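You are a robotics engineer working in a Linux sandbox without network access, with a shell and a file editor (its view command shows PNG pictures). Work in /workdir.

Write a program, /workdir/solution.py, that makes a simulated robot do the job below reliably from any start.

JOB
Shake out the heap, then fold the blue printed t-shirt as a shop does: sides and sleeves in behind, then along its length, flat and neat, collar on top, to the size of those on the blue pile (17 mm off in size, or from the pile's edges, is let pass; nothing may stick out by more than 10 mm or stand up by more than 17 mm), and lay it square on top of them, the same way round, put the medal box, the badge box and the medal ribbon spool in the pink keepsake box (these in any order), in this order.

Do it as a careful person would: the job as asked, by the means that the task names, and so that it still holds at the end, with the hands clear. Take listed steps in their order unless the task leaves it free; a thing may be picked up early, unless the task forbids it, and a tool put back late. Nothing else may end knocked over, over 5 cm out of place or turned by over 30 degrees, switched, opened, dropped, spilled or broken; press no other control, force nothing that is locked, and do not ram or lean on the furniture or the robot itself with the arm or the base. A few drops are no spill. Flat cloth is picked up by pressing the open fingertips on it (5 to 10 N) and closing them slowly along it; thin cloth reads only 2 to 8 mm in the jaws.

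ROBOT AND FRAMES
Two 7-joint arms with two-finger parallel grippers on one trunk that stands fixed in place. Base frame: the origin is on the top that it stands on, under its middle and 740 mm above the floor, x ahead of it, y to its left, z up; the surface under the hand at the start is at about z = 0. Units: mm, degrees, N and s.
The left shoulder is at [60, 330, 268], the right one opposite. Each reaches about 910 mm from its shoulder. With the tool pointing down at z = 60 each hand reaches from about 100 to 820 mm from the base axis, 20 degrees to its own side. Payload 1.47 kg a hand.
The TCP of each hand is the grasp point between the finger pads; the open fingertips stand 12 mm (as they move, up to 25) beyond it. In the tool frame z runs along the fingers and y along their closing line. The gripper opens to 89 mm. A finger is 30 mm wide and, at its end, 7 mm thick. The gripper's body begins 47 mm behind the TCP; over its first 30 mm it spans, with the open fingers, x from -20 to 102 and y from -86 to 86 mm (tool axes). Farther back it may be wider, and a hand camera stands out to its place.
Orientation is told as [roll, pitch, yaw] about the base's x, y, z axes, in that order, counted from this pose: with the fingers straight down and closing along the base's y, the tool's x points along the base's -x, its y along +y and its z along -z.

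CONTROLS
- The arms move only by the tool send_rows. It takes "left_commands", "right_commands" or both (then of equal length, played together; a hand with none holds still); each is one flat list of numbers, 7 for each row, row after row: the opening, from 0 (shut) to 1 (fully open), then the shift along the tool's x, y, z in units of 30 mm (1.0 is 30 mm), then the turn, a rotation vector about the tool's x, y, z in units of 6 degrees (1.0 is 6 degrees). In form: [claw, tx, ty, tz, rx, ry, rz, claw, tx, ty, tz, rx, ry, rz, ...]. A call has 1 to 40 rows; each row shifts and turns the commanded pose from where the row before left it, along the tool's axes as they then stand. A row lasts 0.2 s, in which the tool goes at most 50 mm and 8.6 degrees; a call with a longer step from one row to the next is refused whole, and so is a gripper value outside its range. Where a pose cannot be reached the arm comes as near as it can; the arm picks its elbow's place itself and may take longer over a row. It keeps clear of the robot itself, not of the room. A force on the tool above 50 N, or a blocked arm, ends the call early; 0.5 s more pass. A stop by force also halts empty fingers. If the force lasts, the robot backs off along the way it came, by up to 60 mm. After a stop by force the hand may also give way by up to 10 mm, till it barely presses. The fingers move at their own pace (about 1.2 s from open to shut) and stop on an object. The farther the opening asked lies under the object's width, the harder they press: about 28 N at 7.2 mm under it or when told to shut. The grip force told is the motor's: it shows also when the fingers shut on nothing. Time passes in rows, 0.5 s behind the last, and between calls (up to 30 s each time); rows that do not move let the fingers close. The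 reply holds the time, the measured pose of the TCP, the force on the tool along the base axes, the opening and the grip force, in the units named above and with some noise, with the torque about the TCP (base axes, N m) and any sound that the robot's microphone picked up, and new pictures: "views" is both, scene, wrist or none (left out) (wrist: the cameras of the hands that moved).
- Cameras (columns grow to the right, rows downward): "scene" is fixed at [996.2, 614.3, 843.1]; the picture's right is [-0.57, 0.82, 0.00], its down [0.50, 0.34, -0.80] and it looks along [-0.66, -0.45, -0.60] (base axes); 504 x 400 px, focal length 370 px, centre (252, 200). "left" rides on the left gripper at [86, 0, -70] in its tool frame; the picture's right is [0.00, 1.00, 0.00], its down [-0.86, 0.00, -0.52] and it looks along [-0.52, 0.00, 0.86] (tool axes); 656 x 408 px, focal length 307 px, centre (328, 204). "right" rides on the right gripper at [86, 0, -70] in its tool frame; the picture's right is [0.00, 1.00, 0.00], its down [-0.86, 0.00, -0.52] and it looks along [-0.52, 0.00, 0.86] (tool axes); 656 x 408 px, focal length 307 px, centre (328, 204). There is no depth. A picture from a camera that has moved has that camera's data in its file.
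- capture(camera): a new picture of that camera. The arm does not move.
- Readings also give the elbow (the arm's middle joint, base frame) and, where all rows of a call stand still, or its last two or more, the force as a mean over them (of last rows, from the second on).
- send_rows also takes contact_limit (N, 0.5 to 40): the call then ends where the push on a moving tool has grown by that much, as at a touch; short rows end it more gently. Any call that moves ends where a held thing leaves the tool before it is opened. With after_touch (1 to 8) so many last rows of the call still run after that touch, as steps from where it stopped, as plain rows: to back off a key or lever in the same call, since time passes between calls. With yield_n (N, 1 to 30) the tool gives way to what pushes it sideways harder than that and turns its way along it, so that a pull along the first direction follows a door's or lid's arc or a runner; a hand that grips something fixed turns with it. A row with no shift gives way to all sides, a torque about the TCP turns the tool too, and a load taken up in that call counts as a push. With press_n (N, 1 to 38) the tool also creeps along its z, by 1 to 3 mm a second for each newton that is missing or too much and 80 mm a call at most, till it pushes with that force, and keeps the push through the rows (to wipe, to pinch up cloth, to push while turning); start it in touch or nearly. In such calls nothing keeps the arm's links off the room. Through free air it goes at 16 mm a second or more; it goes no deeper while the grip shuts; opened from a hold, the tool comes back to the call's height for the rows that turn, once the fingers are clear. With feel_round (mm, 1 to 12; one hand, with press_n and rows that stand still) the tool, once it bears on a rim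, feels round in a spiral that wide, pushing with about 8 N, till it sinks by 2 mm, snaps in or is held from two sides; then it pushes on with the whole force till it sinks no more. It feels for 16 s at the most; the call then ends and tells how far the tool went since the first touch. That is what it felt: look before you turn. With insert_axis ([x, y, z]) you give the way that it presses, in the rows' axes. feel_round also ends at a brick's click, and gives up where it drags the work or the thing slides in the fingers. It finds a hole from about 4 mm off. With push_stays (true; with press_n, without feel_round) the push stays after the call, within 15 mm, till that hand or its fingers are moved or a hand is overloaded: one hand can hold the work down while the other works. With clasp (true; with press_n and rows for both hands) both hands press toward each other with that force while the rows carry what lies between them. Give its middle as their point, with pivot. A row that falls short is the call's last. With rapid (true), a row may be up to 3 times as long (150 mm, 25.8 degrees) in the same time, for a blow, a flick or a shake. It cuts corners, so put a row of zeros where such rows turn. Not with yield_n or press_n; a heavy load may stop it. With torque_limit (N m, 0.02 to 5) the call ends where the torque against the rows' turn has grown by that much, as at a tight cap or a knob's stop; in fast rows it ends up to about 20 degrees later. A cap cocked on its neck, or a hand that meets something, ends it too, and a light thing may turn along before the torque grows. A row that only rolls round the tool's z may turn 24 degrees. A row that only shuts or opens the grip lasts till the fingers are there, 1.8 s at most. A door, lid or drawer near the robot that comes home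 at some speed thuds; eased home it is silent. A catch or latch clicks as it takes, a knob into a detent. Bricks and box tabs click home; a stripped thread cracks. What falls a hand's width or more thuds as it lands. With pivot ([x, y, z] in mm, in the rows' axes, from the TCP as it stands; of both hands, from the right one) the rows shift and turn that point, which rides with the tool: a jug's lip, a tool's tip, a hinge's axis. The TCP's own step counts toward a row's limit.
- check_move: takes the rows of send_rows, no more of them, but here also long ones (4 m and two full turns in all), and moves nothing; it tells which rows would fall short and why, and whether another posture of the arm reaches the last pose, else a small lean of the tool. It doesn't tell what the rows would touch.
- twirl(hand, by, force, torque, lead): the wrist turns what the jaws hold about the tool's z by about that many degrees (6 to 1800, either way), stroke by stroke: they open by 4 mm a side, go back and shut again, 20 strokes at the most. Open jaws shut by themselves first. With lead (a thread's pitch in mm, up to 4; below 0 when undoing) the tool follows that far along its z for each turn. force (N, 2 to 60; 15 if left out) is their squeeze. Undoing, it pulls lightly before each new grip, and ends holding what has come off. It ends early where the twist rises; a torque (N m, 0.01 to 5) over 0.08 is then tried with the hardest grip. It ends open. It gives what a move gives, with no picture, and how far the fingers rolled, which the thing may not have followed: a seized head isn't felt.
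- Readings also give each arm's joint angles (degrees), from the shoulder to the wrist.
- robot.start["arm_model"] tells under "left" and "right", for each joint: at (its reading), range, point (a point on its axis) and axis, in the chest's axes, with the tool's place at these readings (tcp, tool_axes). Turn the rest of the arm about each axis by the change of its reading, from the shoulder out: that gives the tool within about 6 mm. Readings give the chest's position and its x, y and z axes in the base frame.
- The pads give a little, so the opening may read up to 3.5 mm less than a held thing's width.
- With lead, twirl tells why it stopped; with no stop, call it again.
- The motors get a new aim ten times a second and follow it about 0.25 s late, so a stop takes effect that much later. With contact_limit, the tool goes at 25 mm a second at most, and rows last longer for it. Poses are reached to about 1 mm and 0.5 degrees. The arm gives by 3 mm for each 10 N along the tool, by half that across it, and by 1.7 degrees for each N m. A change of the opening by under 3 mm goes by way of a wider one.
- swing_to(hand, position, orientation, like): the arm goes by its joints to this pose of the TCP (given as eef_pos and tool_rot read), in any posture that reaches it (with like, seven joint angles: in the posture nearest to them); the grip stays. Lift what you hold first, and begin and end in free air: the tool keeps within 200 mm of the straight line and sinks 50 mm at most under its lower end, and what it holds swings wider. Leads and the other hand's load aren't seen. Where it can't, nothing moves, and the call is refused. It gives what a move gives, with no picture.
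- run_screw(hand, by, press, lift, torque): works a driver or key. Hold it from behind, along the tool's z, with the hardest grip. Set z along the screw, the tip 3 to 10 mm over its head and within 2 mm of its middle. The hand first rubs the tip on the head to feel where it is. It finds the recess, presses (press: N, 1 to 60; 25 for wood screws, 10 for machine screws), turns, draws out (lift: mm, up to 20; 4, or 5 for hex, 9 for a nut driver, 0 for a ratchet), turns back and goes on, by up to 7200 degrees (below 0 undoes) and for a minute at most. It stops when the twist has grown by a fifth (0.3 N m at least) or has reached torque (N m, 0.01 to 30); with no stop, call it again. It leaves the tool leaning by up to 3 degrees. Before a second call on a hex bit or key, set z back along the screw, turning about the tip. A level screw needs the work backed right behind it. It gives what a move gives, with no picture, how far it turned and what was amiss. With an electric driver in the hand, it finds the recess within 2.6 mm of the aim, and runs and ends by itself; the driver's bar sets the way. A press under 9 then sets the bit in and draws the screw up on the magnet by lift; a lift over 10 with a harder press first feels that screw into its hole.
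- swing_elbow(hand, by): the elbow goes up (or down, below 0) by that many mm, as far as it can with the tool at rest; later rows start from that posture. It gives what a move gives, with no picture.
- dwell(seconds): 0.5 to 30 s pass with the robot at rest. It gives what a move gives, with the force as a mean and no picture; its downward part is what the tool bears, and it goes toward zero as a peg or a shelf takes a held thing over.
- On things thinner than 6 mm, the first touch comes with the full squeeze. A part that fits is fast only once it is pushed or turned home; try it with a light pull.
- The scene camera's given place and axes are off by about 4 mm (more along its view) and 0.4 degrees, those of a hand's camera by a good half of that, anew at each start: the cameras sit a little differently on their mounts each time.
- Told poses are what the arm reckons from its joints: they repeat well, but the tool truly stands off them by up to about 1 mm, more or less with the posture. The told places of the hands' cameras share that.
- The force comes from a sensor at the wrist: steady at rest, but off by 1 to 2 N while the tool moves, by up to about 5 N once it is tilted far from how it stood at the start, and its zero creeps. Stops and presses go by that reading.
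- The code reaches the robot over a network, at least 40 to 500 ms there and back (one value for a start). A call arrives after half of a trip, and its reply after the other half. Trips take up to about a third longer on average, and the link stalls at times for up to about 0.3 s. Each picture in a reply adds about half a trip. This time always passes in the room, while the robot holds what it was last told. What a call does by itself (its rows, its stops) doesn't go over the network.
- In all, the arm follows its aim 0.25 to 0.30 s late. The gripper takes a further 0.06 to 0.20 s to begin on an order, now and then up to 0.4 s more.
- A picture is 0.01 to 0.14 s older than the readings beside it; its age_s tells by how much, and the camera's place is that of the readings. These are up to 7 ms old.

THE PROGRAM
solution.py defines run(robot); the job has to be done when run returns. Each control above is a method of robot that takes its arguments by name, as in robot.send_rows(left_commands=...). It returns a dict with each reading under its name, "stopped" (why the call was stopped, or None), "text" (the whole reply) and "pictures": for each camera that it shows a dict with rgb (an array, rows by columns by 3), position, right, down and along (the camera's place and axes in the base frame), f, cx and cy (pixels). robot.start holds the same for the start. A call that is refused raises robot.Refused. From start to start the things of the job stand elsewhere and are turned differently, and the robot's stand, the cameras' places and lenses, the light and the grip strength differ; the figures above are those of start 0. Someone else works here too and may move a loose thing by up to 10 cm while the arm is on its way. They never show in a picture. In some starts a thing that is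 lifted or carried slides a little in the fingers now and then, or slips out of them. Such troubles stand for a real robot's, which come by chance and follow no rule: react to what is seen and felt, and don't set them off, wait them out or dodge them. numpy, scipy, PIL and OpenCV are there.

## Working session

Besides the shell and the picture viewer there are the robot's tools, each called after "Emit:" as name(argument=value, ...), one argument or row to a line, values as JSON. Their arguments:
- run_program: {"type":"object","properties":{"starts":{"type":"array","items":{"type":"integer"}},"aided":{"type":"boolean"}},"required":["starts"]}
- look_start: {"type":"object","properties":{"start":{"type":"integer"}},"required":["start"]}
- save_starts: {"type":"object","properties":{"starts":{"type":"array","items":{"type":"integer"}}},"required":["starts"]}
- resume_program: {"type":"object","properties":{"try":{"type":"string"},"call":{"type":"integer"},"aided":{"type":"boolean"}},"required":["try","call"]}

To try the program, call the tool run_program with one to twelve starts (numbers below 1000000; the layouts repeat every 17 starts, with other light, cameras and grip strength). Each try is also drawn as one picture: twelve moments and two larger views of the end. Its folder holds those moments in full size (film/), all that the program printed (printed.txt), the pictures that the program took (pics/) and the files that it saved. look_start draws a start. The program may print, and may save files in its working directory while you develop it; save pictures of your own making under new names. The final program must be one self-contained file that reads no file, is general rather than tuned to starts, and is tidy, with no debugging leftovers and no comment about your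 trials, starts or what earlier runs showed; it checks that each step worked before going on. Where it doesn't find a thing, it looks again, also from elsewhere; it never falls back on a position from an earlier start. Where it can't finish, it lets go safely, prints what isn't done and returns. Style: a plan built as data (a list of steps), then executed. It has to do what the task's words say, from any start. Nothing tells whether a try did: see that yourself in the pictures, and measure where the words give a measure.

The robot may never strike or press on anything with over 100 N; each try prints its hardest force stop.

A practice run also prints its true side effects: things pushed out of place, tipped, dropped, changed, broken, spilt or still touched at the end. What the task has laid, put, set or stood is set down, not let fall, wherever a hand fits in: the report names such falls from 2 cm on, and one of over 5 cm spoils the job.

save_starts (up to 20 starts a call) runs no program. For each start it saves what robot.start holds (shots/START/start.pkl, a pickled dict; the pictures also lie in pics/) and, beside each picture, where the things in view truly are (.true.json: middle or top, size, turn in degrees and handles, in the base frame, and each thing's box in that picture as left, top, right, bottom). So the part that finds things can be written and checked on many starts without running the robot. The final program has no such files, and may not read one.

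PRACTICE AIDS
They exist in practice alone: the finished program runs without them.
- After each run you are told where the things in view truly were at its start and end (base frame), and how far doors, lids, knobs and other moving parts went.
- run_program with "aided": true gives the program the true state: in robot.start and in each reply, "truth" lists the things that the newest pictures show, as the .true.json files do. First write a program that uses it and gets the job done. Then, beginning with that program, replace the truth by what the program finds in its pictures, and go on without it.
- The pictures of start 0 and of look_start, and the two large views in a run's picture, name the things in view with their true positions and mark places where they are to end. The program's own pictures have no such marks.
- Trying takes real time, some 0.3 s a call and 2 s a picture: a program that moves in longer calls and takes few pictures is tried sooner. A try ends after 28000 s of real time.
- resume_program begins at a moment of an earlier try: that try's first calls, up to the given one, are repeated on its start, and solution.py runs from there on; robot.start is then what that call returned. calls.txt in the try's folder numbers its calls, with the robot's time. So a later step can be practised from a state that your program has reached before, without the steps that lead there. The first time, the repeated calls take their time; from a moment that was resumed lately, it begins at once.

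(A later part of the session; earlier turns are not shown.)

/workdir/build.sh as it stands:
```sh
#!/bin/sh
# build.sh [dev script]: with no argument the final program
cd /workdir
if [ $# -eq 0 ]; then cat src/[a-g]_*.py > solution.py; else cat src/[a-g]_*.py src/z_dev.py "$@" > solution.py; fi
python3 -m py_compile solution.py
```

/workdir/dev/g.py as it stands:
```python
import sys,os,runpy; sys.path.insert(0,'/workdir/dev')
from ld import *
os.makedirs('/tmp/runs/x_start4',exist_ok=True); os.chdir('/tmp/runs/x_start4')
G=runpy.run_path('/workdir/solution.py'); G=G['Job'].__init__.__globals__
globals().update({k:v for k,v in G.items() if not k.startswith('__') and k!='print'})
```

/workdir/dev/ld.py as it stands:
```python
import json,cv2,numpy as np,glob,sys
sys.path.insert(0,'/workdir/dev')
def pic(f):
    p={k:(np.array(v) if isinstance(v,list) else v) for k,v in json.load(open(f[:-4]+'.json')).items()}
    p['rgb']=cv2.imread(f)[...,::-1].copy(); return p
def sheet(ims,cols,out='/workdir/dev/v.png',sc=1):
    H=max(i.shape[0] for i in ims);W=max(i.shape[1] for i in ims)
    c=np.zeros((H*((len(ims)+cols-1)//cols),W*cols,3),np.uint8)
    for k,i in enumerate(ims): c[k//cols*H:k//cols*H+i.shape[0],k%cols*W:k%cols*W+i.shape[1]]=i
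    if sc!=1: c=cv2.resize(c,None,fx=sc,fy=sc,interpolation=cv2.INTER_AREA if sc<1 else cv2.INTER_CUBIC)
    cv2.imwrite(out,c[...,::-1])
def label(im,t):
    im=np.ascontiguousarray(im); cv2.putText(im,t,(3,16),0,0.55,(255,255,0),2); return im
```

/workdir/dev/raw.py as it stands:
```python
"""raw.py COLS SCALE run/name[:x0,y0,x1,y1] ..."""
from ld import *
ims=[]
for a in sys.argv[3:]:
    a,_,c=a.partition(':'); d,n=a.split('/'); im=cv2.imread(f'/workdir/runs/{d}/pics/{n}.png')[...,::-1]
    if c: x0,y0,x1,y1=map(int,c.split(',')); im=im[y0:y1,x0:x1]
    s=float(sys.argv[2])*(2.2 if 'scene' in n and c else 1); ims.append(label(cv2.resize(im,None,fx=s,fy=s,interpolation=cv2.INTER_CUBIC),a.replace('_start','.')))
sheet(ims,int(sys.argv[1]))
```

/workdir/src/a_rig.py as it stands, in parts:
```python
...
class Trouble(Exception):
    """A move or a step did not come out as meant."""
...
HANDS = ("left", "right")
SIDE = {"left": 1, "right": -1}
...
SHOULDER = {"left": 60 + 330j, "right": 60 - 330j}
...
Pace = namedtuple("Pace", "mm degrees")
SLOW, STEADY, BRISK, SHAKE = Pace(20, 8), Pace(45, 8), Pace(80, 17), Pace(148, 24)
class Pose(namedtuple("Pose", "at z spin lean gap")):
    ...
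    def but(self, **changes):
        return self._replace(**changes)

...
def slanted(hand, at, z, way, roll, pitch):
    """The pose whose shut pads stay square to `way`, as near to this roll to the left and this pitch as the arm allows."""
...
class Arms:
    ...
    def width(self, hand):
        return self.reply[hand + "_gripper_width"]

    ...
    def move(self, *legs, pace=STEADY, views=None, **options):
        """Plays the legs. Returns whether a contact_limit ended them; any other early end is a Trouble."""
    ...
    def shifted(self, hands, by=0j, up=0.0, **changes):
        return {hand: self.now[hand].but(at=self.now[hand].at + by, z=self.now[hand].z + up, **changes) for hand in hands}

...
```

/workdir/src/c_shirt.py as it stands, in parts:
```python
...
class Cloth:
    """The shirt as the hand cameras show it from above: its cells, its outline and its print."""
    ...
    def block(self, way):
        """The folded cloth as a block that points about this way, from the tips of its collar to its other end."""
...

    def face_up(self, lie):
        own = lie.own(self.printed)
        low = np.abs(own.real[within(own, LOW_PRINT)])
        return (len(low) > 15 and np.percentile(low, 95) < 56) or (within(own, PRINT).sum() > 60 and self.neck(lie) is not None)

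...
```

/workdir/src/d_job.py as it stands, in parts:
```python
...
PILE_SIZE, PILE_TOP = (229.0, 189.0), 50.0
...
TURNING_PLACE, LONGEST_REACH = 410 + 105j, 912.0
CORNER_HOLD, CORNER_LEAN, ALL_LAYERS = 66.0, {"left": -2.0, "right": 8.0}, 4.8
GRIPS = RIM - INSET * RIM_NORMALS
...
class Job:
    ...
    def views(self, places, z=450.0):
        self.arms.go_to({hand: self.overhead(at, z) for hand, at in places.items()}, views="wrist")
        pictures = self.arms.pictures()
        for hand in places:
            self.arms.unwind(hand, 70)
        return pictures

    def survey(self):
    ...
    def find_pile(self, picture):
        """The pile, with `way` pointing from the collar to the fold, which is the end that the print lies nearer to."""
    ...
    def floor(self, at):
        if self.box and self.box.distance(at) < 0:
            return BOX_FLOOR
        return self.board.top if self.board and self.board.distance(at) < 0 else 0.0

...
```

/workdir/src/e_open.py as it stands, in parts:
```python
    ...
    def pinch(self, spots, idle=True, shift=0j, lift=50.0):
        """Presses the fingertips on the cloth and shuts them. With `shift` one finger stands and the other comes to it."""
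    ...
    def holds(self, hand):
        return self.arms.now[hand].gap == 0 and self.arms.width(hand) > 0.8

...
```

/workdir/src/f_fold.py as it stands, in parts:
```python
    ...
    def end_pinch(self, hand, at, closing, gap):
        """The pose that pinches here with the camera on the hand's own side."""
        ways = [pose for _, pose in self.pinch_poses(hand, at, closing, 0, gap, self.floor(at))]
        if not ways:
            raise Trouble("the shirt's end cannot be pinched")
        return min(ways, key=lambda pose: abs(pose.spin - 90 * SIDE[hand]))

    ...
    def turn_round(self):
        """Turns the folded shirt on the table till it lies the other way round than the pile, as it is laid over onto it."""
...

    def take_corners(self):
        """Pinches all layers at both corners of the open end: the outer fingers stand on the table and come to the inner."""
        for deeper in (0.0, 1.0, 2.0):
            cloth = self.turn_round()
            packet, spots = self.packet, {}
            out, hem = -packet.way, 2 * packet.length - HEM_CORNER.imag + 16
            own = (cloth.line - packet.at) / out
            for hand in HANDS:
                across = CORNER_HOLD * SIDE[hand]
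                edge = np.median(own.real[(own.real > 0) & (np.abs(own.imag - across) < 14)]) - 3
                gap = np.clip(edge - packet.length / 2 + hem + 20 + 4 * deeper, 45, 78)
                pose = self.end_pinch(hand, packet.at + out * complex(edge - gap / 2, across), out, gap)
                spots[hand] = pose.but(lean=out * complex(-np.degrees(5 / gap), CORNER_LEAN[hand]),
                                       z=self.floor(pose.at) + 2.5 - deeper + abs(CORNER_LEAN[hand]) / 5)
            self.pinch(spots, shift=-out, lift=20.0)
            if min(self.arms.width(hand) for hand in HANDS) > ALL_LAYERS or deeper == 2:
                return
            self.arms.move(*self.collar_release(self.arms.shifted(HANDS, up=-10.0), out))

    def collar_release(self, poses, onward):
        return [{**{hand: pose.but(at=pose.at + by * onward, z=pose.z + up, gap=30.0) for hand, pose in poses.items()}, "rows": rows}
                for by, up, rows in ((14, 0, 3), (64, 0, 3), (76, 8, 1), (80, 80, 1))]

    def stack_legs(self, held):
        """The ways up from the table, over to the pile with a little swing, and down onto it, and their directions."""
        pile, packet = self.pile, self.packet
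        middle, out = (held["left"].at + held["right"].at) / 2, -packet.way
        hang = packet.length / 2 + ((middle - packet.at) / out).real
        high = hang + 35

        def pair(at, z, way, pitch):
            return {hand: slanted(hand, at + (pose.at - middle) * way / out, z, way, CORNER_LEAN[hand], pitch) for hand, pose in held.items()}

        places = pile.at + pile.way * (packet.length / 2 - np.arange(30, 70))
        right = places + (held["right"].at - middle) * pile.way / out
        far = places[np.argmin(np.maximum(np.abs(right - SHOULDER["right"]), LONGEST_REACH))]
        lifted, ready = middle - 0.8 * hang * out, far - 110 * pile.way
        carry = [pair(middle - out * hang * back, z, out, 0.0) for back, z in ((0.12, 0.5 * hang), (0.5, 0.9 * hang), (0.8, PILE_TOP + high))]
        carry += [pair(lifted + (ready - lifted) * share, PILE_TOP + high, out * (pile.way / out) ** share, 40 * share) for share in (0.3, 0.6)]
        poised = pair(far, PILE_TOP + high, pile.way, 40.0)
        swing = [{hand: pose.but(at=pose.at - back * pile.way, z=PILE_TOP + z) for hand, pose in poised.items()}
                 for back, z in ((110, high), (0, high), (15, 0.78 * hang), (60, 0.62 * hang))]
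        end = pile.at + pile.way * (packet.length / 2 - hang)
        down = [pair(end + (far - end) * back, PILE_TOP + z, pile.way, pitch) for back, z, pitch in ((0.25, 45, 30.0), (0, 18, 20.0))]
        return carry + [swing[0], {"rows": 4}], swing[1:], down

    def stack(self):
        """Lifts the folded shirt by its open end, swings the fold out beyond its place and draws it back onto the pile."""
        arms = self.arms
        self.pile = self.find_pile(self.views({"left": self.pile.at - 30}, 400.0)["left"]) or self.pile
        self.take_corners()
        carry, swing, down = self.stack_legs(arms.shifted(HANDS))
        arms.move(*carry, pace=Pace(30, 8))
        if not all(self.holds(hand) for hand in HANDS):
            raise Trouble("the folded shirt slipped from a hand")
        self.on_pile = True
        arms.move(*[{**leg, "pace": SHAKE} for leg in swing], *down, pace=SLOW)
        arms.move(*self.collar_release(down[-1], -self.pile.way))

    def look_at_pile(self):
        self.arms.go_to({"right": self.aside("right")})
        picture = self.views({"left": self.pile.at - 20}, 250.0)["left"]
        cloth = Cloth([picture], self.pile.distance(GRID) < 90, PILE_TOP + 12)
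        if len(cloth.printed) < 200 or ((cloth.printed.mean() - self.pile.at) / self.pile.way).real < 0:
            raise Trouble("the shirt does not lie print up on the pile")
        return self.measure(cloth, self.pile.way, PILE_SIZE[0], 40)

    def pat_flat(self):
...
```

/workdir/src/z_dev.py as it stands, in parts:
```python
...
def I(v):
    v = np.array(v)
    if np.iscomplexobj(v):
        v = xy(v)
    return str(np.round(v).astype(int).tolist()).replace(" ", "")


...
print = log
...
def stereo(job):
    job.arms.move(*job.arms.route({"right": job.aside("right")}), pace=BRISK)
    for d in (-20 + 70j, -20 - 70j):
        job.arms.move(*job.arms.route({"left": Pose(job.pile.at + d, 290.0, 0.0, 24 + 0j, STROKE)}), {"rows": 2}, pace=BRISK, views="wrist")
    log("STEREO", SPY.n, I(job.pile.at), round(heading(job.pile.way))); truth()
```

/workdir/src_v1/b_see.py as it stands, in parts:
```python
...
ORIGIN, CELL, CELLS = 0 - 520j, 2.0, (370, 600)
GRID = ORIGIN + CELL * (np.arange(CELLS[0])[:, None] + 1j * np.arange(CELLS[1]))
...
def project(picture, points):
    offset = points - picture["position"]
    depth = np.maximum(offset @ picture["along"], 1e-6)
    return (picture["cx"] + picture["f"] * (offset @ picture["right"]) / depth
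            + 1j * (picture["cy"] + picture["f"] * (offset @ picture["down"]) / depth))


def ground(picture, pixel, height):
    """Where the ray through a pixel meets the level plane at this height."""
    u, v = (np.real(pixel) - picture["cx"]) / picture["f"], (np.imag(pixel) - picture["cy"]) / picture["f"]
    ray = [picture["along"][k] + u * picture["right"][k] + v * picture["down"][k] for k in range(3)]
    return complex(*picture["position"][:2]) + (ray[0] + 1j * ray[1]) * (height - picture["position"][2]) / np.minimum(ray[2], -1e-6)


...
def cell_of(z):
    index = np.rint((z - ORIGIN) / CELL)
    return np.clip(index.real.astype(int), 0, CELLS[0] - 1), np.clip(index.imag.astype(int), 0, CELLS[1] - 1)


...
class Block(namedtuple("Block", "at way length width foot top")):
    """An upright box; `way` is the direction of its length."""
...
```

View /workdir/dev/v.png

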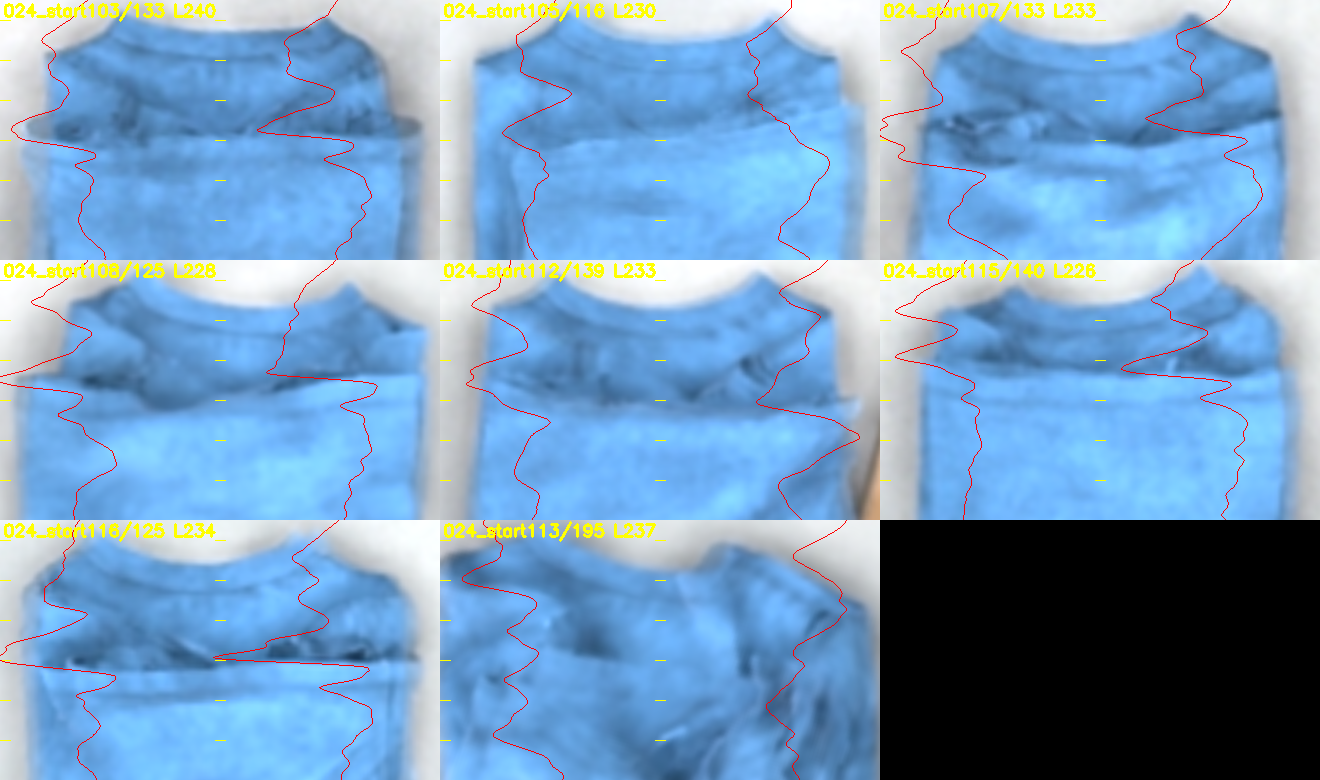

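```bash
cd /workdir/dev; ls ../runs/024_start105/pics/*scene*; python3 - <<'E'
from g import *
import glob
q=pic(sorted(glob.glob('/workdir/runs/024_start105/pics/*scene.png'))[0]); print(q['rgb'].shape,q['position'])
ox=(640-q['rgb'].shape[1])/2
def px(a,b): return complex(330+a/4-ox,220+b/4)
print('pile text',I(ground(q,px(212,470),50.)),'pile ball',I(ground(q,px(155,597),50.)))
for h,p in (('l',(469,525,250)),('r',(461,378,236))): z=project(q,np.array(p,float)); print(h,(z.real+ox-330)*4,(z.imag-220)*4)
for name,p in (('text',(265,355)),('cat top',(262,395)),('ball',(255,422)),('bottom',(255,437))):
    print(name,[ (z,I(ground(q,px(*p),float(z)))) for z in range(230,40,-20)])
E
```

```text
../runs/024_start105/pics/000_scene.json
../runs/024_start105/pics/000_scene.png
(400, 504, 3) [965.6 542.5 886.9]
pile text [509,445] pile ball [597,448]
l 431.6896921171558 290.80433742620585
r 176.11635408569032 179.46744939785412
text [(230, '[536,463]'), (210, '[523,461]'), (190, '[510,459]'), (170, '[497,456]'), (150, '[483,454]'), (130, '[470,451]'), (110, '[457,449]'), (90, '[444,447]'), (70, '[431,444]'), (50, '[418,442]')]
cat top [(230, '[558,471]'), (210, '[545,469]'), (190, '[533,467]'), (170, '[520,464]'), (150, '[508,462]'), (130, '[496,460]'), (110, '[483,458]'), (90, '[471,456]'), (70, '[458,453]'), (50, '[446,451]')]
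ball [(230, '[573,474]'), (210, '[561,472]'), (190, '[549,469]'), (170, '[537,467]'), (150, '[525,465]'), (130, '[514,463]'), (110, '[502,461]'), (90, '[490,459]'), (70, '[478,457]'), (50, '[466,455]')]
bottom [(230, '[581,477]'), (210, '[569,475]'), (190, '[557,473]'), (170, '[546,471]'), (150, '[534,469]'), (130, '[522,467]'), (110, '[510,465]'), (90, '[499,463]'), (70, '[487,461]'), (50, '[475,459]')]
```

```bash
cd /workdir
python3 - <<'E'
import re
p='/workdir/src/f_fold.py'; s=open(p).read()
old=s[s.index("    def take_corners(self):"):s.index("    def collar_release")]
new='''    def take_corners(self):
        """Pinches all layers at both corners of the open end: the outer fingers stand on the table and come to the inner."""
        for deeper in (0.0, 1.0, 2.0):
            cloth = self.turn_round()
            packet, spots, out = self.packet, {}, -self.packet.way
            own = (cloth.line - packet.at) / out
            for hand in HANDS:
                across = CORNER_HOLD * SIDE[hand]
                edge = np.median(own.real[(own.real > 0) & (np.abs(own.imag - across) < 14)]) - 3
                gap = np.clip(edge - packet.length / 2 + cloth.hem_step(packet, -across) + HEM_HOLD + 4 * deeper, 45, 80)
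                pose = self.end_pinch(hand, packet.at + out * complex(edge - gap / 2, across), out, gap)
                spots[hand] = pose.but(lean=out * complex(-np.degrees(5 / gap), CORNER_LEAN[hand]),
                                       z=self.floor(pose.at) + 2.5 - deeper + abs(CORNER_LEAN[hand]) / 5)
            self.pinch(spots, shift=-out, lift=20.0)
            if min(self.arms.width(hand) for hand in HANDS) > ALL_LAYERS or deeper == 2:
                return
            self.arms.move(*self.collar_release(self.arms.shifted(HANDS, up=-10.0), out))

'''
s=s.replace(old,new)
old=s[s.index("    def stack_legs"):s.index("    def look_at_pile")]
new='''    def stack_legs(self, held):
        """The ways up from the table, along it, over to the pile, through a little swing and down onto the pile."""
        pile, packet = self.pile, self.packet
        middle, out = (held["left"].at + held["right"].at) / 2, -packet.way
        hang = packet.length / 2 + ((middle - packet.at) / out).real
        high = hang + 35

        def pair(at, z, way, pitch):
            return {hand: slanted(hand, at + (pose.at - middle) * way / out, z, way, CORNER_LEAN[hand], pitch) for hand, pose in held.items()}

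        places = pile.at + pile.way * (packet.length / 2 - np.arange(30, 70))
        right = places + (held["right"].at - middle) * pile.way / out
        far = places[np.argmin(np.maximum(np.abs(right - SHOULDER["right"]), LONGEST_REACH))]
        lift = [pair(middle - out * hang * back, z, out, 0.0) for back, z in ((0.12, 0.5 * hang), (0.45, 0.9 * hang), (0.5, high))]
        trail = [pair(complex(x, TURNING_PLACE.imag), z, 1, pitch)
                 for x, z, pitch in ((640, high, 20.0), (615, 0.8 * hang, 25.0), (500, 0.4 * hang, 30.0), (400, 35.0, 30.0), (350, 25.0, 20.0))]
        lifted, ready = complex(440, TURNING_PLACE.imag), far - 110 * pile.way
        carry = [pair(lifted - back, z, 1, 30.0) for back, z in ((80, 0.5 * hang), (30, hang), (0, PILE_TOP + high))]
        carry += [pair(lifted + (ready - lifted) * share, PILE_TOP + high, pile.way ** share, 30 + 10 * share) for share in (0.3, 0.6)]
        poised = pair(far, PILE_TOP + high, pile.way, 40.0)
        swing = [{hand: pose.but(at=pose.at - back * pile.way, z=PILE_TOP + z) for hand, pose in poised.items()}
                 for back, z in ((110, high), (0, high), (15, 0.78 * hang), (60, 0.62 * hang))]
        end = pile.at + pile.way * (packet.length / 2 - hang)
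        down = [pair(end + (far - end) * back, PILE_TOP + z, pile.way, pitch) for back, z, pitch in ((0.25, 45, 30.0), (0, 18, 20.0))]
        return lift, trail, carry + [swing[0], {"rows": 4}], swing[1:], down

    def stack(self):
        """Lifts the folded shirt by its open end and trails it straight, then swings the fold out and draws it onto the pile."""
        arms = self.arms
        self.pile = self.find_pile(self.views({"left": self.pile.at - 30}, 400.0)["left"]) or self.pile
        self.take_corners()
        lift, trail, carry, swing, down = self.stack_legs(arms.shifted(HANDS))
        arms.move(*lift, *trail, *carry, pace=Pace(30, 8))
        if not all(self.holds(hand) for hand in HANDS):
            raise Trouble("the folded shirt slipped from a hand")
        self.on_pile = True
        arms.move(*[{**leg, "pace": SHAKE} for leg in swing], *down, pace=SLOW)
        arms.move(*self.collar_release(down[-1], -self.pile.way))

'''
s=s.replace(old,new); open(p,'w').write(s)
p='/workdir/src/c_shirt.py'; s=open(p).read()
s=s.replace('''    def face_up(self, lie):''','''    def hem_step(self, packet, across):
        """How far from the collar's tips the hem lies on the folded shirt: it is brighter than the shade before it."""
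        depths = np.arange(20.0, 100.0, CELL)
        places = packet.at + packet.way * (depths[:, None] - packet.length / 2 + 1j * (across + np.arange(-14, 15, CELL)))
        steps = np.correlate(self.rgb[cell_of(places)][..., 2].mean(1), [-1] * 4 + [1] * 4, "valid")
        return depths[4 + np.argmax(steps - 0.004 * np.abs(depths[4:-3] - 57))] - 1

    def face_up(self, lie):''')
open(p,'w').write(s)
p='/workdir/src/d_job.py'; s=open(p).read()
s=s.replace('CORNER_HOLD, CORNER_LEAN, ALL_LAYERS = 66.0, {"left": -2.0, "right": 8.0}, 4.8','CORNER_HOLD, CORNER_LEAN, HEM_HOLD, ALL_LAYERS = 66.0, {"left": -2.0, "right": 8.0}, 13.0, 4.8')
open(p,'w').write(s)
E
cat > dev/e11.py <<'E'
@guarded
def run(robot):
    job = Job(robot); arms = job.arms; job.survey(); job.packet = Block(400 + 100j, -1 + 0j, 230, 184, 0, 25)
    job.take_corners()
    lift, trail, carry, swing, down = job.stack_legs(arms.shifted(HANDS))
    arms.move(*lift, {"rows": 3}, pace=Pace(30, 8), views="both")
    arms.move(*trail, pace=Pace(30, 8), views="both")
    arms.move(*carry[:3], {"rows": 3}, pace=Pace(30, 8), views="both")
    arms.move(*carry[3:], pace=Pace(30, 8), views="both")
    arms.move(*[{**leg, "pace": SHAKE} for leg in swing], *down, pace=SLOW, views="both")
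    arms.move(*job.collar_release(down[-1], -job.pile.way))
    job.pat_flat(); stereo(job); job.look_at_pile()
E
./build.sh dev/e11.py; cat dev/m9.sh; cat dev/mock.py | head -60; cd dev; cat > t11.py <<'E'
from g import *
for a in ['024_start103/133','024_start105/116','024_start107/133','024_start108/125','024_start112/139','024_start115/140','024_start116/125']:
    d,n=a.split('/'); ps=[pic(f'/workdir/runs/{d}/pics/{n}_{h}.png') for h in HANDS]
    c=Cloth(ps,(GRID.imag<260),10.0); b=c.block(-1); print(a,[c.hem_step(b,u) for u in (-66,66)])
E
python3 t11.py
```

```text
cd /workdir; python3 dev/mock.py 4 3 runs/014_start4/pics/119 runs/014_start4/pics/122 runs/014_start4/pics/122 runs/014_start4/pics/130 runs/014_start4/pics/138 runs/014_start4/pics/119 runs/014_start4/pics/145 runs/017_start4/pics/158 2>&1 | tail; grep -A25 Traceback /tmp/runs/mock_start4/log.txt; tail -1 /tmp/runs/mock_start4/log.txt
"""dry run: kinematic stand-in that replays stored pictures, to catch coding errors and over-long rows"""
import sys,os,pickle,runpy,numpy as np,json
sys.path.insert(0,'/workdir/dev')
from ld import pic
from base import orient,angles,Rot
class R:
    class Refused(Exception): pass
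    def __init__(s,n,pics):
        s.start=pickle.load(open(f'/workdir/shots/{n}/start.pkl','rb'))
        s.start['truth']=json.load(open(f'/workdir/shots/{n}/pics/000_scene.true.json'))['things']
        s.r=dict(s.start); s.pics=pics; s.k=0
    def check_move(s,**k):
        for c in k.values(): assert len(c)<=280,len(c)
        return dict(text='every row is in reach')
    def send_rows(s,left_commands=None,right_commands=None,views=None,rapid=False,**k):
        r=dict(s.r); hs=[]
        assert not (rapid and 'contact_limit' in k)
        if left_commands and right_commands: assert len(left_commands)==len(right_commands)
        for h,c in (('left',left_commands),('right',right_commands)):
            if not c: continue
            c=np.array(c).reshape(-1,7); assert len(c)<=40; hs.append(h)
            p=np.array(r[h+'_eef_pos']);Q=orient(*r[h+'_tool_rot'])
            for w in c:
                assert 0<=w[0]<=1 and np.linalg.norm(w[1:4])*30<=(150 if rapid else 50) and np.linalg.norm(w[4:])*6<=(25.8 if rapid else 8.6),w
                p=p+Q@w[1:4]*30;Q=Q@Rot.from_rotvec(np.radians(w[4:]*6)).as_matrix()
            r[h+'_eef_pos']=list(p);r[h+'_tool_rot']=list(angles(Q));r[h+'_gripper_width']=max(W,88.8*w[0]);n=len(c)
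        r['time_s']=round(r['time_s']+.6+.2*n,1); r['pictures']={}
        if views=='wrist':
            P=s.pics[min(s.k,len(s.pics)-1)]; s.k+=1; r['pictures']={h:P[h] for h in hs}
        s.r=r; return r
    def swing_to(s,**k): return {**s.r,'pictures':{}}
    def dwell(s,seconds): return s.r
if __name__=='__main__':
    n=int(sys.argv[1]); W=float(sys.argv[2]); os.makedirs(f'/tmp/runs/mock_start{n}',exist_ok=True)
    pics=[{h:pic(f'/workdir/{a}_{h}.png') for h in ('left','right')} for a in sys.argv[3:]]
    os.chdir(f'/tmp/runs/mock_start{n}')
    r=R(n,pics); runpy.run_path('/workdir/solution.py')['run'](r); print('ok, robot time',r.r['time_s'])
024_start103/133 [np.float64(61.0), np.float64(59.0)]
024_start105/116 [np.float64(31.0), np.float64(63.0)]
024_start107/133 [np.float64(73.0), np.float64(55.0)]
024_start108/125 [np.float64(55.0), np.float64(49.0)]
024_start112/139 [np.float64(65.0), np.float64(65.0)]
024_start115/140 [np.float64(43.0), np.float64(49.0)]
024_start116/125 [np.float64(63.0), np.float64(61.0)]
```

```bash
cd /workdir; sed -i 's/depths = np.arange(20.0, 100.0, CELL)/depths = np.arange(34.0, 92.0, CELL)/' src/c_shirt.py; ./build.sh dev/e11.py; (cd dev; python3 t11.py); python3 dev/mock.py 4 8 runs/014_start4/pics/119 runs/024_start107/pics/133 runs/014_start4/pics/119 runs/014_start4/pics/119 2>&1 | tail -3; cut -c1-130 /tmp/runs/mock_start4/log.txt | tail -22
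```

```text
024_start103/133 [np.float64(61.0), np.float64(59.0)]
024_start105/116 [np.float64(63.0), np.float64(63.0)]
024_start107/133 [np.float64(73.0), np.float64(55.0)]
024_start108/125 [np.float64(55.0), np.float64(49.0)]
024_start112/139 [np.float64(65.0), np.float64(65.0)]
024_start115/140 [np.float64(43.0), np.float64(49.0)]
024_start116/125 [np.float64(63.0), np.float64(61.0)]
ok, robot time 56.6
  #4 pinch:916 t9 w1 |l [450,168,48] F[0,0,0] g8.0 j[88,-35,-63,119,-31,80,-144] |r [456,31,49] F[0,0,0] g8.0 j[55,-20,-17,117,-6,
  #5 run:1580 t12 w1 |l [370,175,216] F[0,0,0] g8.0 j[88,-35,-63,119,-31,80,-144] |r [376,38,216] F[0,0,0] g8.0 j[55,-20,-17,117,-
  #6 run:1581 t17 w1 |l [334,172,49] F[0,0,0] g8.0 j[88,-35,-63,119,-31,80,-144] |r [351,36,48] F[0,0,0] g8.0 j[55,-20,-17,117,-6,
  #7 run:1582 t20 w1 |l [419,172,263] F[0,0,0] g8.0 j[88,-35,-63,119,-31,80,-144] |r [437,36,262] F[0,0,0] g8.0 j[55,-20,-17,117,-
  #8 run:1583 t25 w1 |l [481,479,260] F[0,0,0] g8.0 j[88,-35,-63,119,-31,80,-144] |r [510,338,246] F[0,0,0] g8.0 j[55,-20,-17,117,
  #9 run:1584 t28 w1 |l [472,478,91] F[0,0,0] g8.0 j[88,-35,-63,119,-31,80,-144] |r [500,344,88] F[0,0,0] g8.0 j[55,-20,-17,117,-6
  #10 run:1585 t30 w1 |l [393,468,171] F[0,0,0] g29.932584269662918 j[88,-35,-63,119,-31,80,-144] |r [421,334,168] F[0,0,0] g29.93
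  #11 look_at_pile:1368 t32 w1 |r [420,-250,425] F[0,0,0] g88.8 j[55,-20,-17,117,-6,82,-140] 
  #12 look_at_pile:1369 t34 w1 |l [507,419,273] F[0,0,0] g88.8 j[88,-35,-63,119,-31,80,-144] 
BLOCK [537,418] 8 208 170 beyond 3 widths [173,173,170,164]
  #13 pat_flat:1380 t36 w1 |l [624,458,70] F[0,0,0] g88.8 j[88,-35,-63,119,-31,80,-144] |r [420,-250,425] F[0,0,0] g88.8 j[55,-20,
  #14 pat_flat:1381 t45 w1 |l [523,444,88] F[0,0,0] g88.8 j[88,-35,-63,119,-31,80,-144] 
  #15 pat_flat:1381 t51 w1 |l [456,435,165] F[0,0,0] g88.8 j[88,-35,-63,119,-31,80,-144] 
  #16 stereo:1571 t52 w1 |r [420,-250,425] F[0,0,0] g88.8 j[55,-20,-17,117,-6,82,-140] 
  #17 stereo:1573 t53 w1 |l [507,489,313] F[0,0,0] g88.8 j[88,-35,-63,119,-31,80,-144] 
  #18 stereo:1573 t55 w1 |l [507,349,313] F[0,0,0] g88.8 j[88,-35,-63,119,-31,80,-144] 
STEREO 18 [537,419] 7
TRUTH [[578,56,2],[486,206,7],[362,127,4],[447,20,11]] top 113.0 neck [383,126,2]
  #19 look_at_pile:1368 t56 w1 |r [420,-250,425] F[0,0,0] g88.8 j[55,-20,-17,117,-6,82,-140] 
  #20 look_at_pile:1369 t57 w1 |l [507,419,273] F[0,0,0] g88.8 j[88,-35,-63,119,-31,80,-144] 
BLOCK [537,418] 8 208 170 beyond 3 widths [173,173,170,164]
END t 56.6 wall 1
```

Emit:
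resume_program(
  try="017_start4",
  call=119,
  aided=true,
)

```text
start 4: the program ran to its end; ended at 421 s after 22 calls; force stops 0; side effects: none; picture: runs/025_start4/film.png
truly, at the start (base frame, mm): blue printed t-shirt middle [475.0, 102.0, 33.0], its own corners (two of the hem, then the upper outer ends) [[555.0, 110.0, 2.0], [482.0, 93.0, 1.0], [429.0, 202.0, 1.0], [531.0, 32.0, 1.0]], the middle of its top edge [383.0, 126.0, 2.0], 20% lying open; medal box middle [486.0, -226.0, 19.0], turned 164.0 degrees; keepsake box top [536.0, -364.0, 4.0], turned 90.0 degrees; badge box middle [417.0, -206.0, 20.0], turned 164.0 degrees; medal ribbon spool middle [473.0, -141.0, 21.0], turned 164.0 degrees; folded blue t-shirt middle [537.0, 420.0, 39.0], turned 97.0 degrees; folded blue t-shirt middle [535.0, 417.0, 18.0], turned 95.0 degrees; shirt board middle [534.0, 418.0, 4.0], turned 96.0 degrees; keepsake board middle [461.0, -183.0, 4.0], turned 164.0 degrees; pink keepsake box middle [536.0, -364.0, 23.0], turned 90.0 degrees
truly, at the end (base frame, mm): blue printed t-shirt middle [547.0, 408.0, 59.0], its own corners (two of the hem, then the upper outer ends) [[442.0, 351.0, 58.0], [471.0, 484.0, 64.0], [532.0, 400.0, 54.0], [543.0, 442.0, 59.0]], the middle of its top edge [449.0, 424.0, 60.0], 28% lying open; medal box middle [312.0, -413.0, 11.0], turned 88.0 degrees; keepsake box top [536.0, -364.0, 4.0], turned 90.0 degrees; badge box middle [393.0, -410.0, 12.0], turned 90.0 degrees; medal ribbon spool middle [350.0, -361.0, 13.0], turned 170.0 degrees; folded blue t-shirt middle [537.0, 420.0, 39.0], turned 97.0 degrees; folded blue t-shirt middle [535.0, 417.0, 18.0], turned 95.0 degrees; shirt board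 middle [534.0, 418.0, 4.0], turned 96.0 degrees; shirt tub middle [190.0, 528.0, 45.0], turned 98.0 degrees; keepsake board middle [461.0, -183.0, 4.0], turned 164.0 degrees; pink keepsake box middle [536.0, -364.0, 23.0], turned 90.0 degrees
```

```bash
cd /workdir; sed -E 's/ j\[[^]]*\]//g' runs/025_start4/log.txt | cut -c1-140; ls runs/025_start4/pics | grep png | tr '\n' ' '
```

```text
Wed Dec 23 20:52:53 2026
  #1 survey:710 t345 w1723 |l [461,399,452] F[0,0,0] g88.8 |r [459,-230,451] F[0,0,0] g88.8 
  #2 unwind:299 t350 w1729 |l [460,400,452] F[0,0,0] g88.8 |r [459,-230,451] F[0,0,0] g88.8 
  #3 look:747 t353 w1734 |l [400,230,472] F[0,0,0] g88.8 |r [399,-71,473] F[0,0,0] g88.8 
LOOK 1 call 3 area 43480 own [[474,4,19],[509,125,15],[435,52,16],[412,95,14]] neck [512,61,2] top 43.0 open 0.29
BLOCK [413,77] 170 227 201 beyond 13 widths [193,198,204,215]
PINCH take_corners l [501,128] z3 spin 80 lean 5 r [460,1] z4 spin -100 lean 9
  #4 pinch:914 t357 w1745 |l [504,127,27] F[-1,1,6] g56.8 |r [462,-1,22] F[-1,0,8] g81.2 
  #5 pinch:916 t359 w1774 |l [476,133,48] F[-1,-1,0] g8.0 |r [421,5,48] F[0,1,1] g11.2 
  #6 run:1580 t362 w1811 |l [401,147,208] F[-1,0,0] g8.0 |r [347,18,207] F[1,1,0] g10.4 
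  #7 run:1581 t370 w1916 |l [357,172,48] F[-1,0,0] g8.0 |r [327,36,48] F[1,1,0] g10.4 
  #8 run:1582 t374 w1961 |l [442,171,254] F[0,0,0] g8.0 |r [413,35,254] F[0,0,0] g10.0 
  #9 run:1583 t379 w2007 |l [501,481,251] F[-1,-1,0] g8.0 |r [482,338,245] F[1,1,0] g10.0 
  #10 run:1584 t383 w2062 |l [501,481,91] F[0,0,2] g8.0 |r [482,343,91] F[1,1,2] g10.0 
  #11 run:1585 t387 w2094 |l [421,471,171] F[0,0,0] g30.0 |r [402,333,171] F[0,0,0] g30.4 
  #12 look_at_pile:1368 t389 w2098 |r [420,-251,424] F[0,0,0] g88.8 
  #13 look_at_pile:1369 t391 w2101 |l [507,418,272] F[0,0,0] g88.8 
  #14 unwind:299 t396 w2108 |l [507,419,273] F[0,1,1] g88.8 |r [420,-251,424] F[0,0,0] g88.8 
BLOCK [538,413] -10 205 203 beyond 7 widths [190,197,208,211]
  #15 pat_flat:1380 t399 w2115 |l [634,423,72] F[-1,0,2] g88.8 |r [420,-251,424] F[0,0,0] g88.8 
  #16 pat_flat:1381 t408 w2187 |l [534,443,88] F[-1,0,0] g88.8 
  #17 pat_flat:1381 t414 w2254 |l [466,454,164] F[0,0,0] g88.8 
  #18 stereo:1571 t415 w2255 |r [420,-251,424] F[0,0,0] g88.8 
  #19 stereo:1573 t417 w2259 |l [507,489,314] F[0,0,0] g88.8 
  #20 stereo:1573 t419 w2262 |l [507,348,312] F[0,0,0] g88.8 
STEREO 20 [537,419] 7
TRUTH [[657,495,61],[475,517,71],[430,333,49],[606,294,41]] top 79.0 neck [449,424,60]
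  #21 look_at_pile:1368 t420 w2263 |r [420,-251,424] F[0,0,0] g88.8 
  #22 look_at_pile:1369 t421 w2266 |l [507,419,272] F[0,1,0] g88.8 
BLOCK [534,411] -6 211 204 beyond 11 widths [196,201,208,204]
END t 420.9 wall 2265
156_left.png 156_right.png 157_left.png 157_right.png 159_left.png 159_right.png 163_left.png 163_right.png 163_scene.png 164_left.png 164_right.png 164_scene.png 165_left.png 165_right.png 165_scene.png 166_left.png 166_right.png 166_scene.png 167_left.png 167_right.png 167_scene.png 170_left.png 177_left.png 178_left.png 180_left.png 
```

```bash
cd /workdir/dev; python3 raw.py 3 1.1 025_start4/163_scene:150,150,340,320 025_start4/164_scene:150,150,340,320 025_start4/165_scene:150,130,340,300 025_start4/166_scene:290,190,480,360 025_start4/167_scene:290,220,480,390 025_start4/180_left:130,30,540,400
```

```text
(no output)
```

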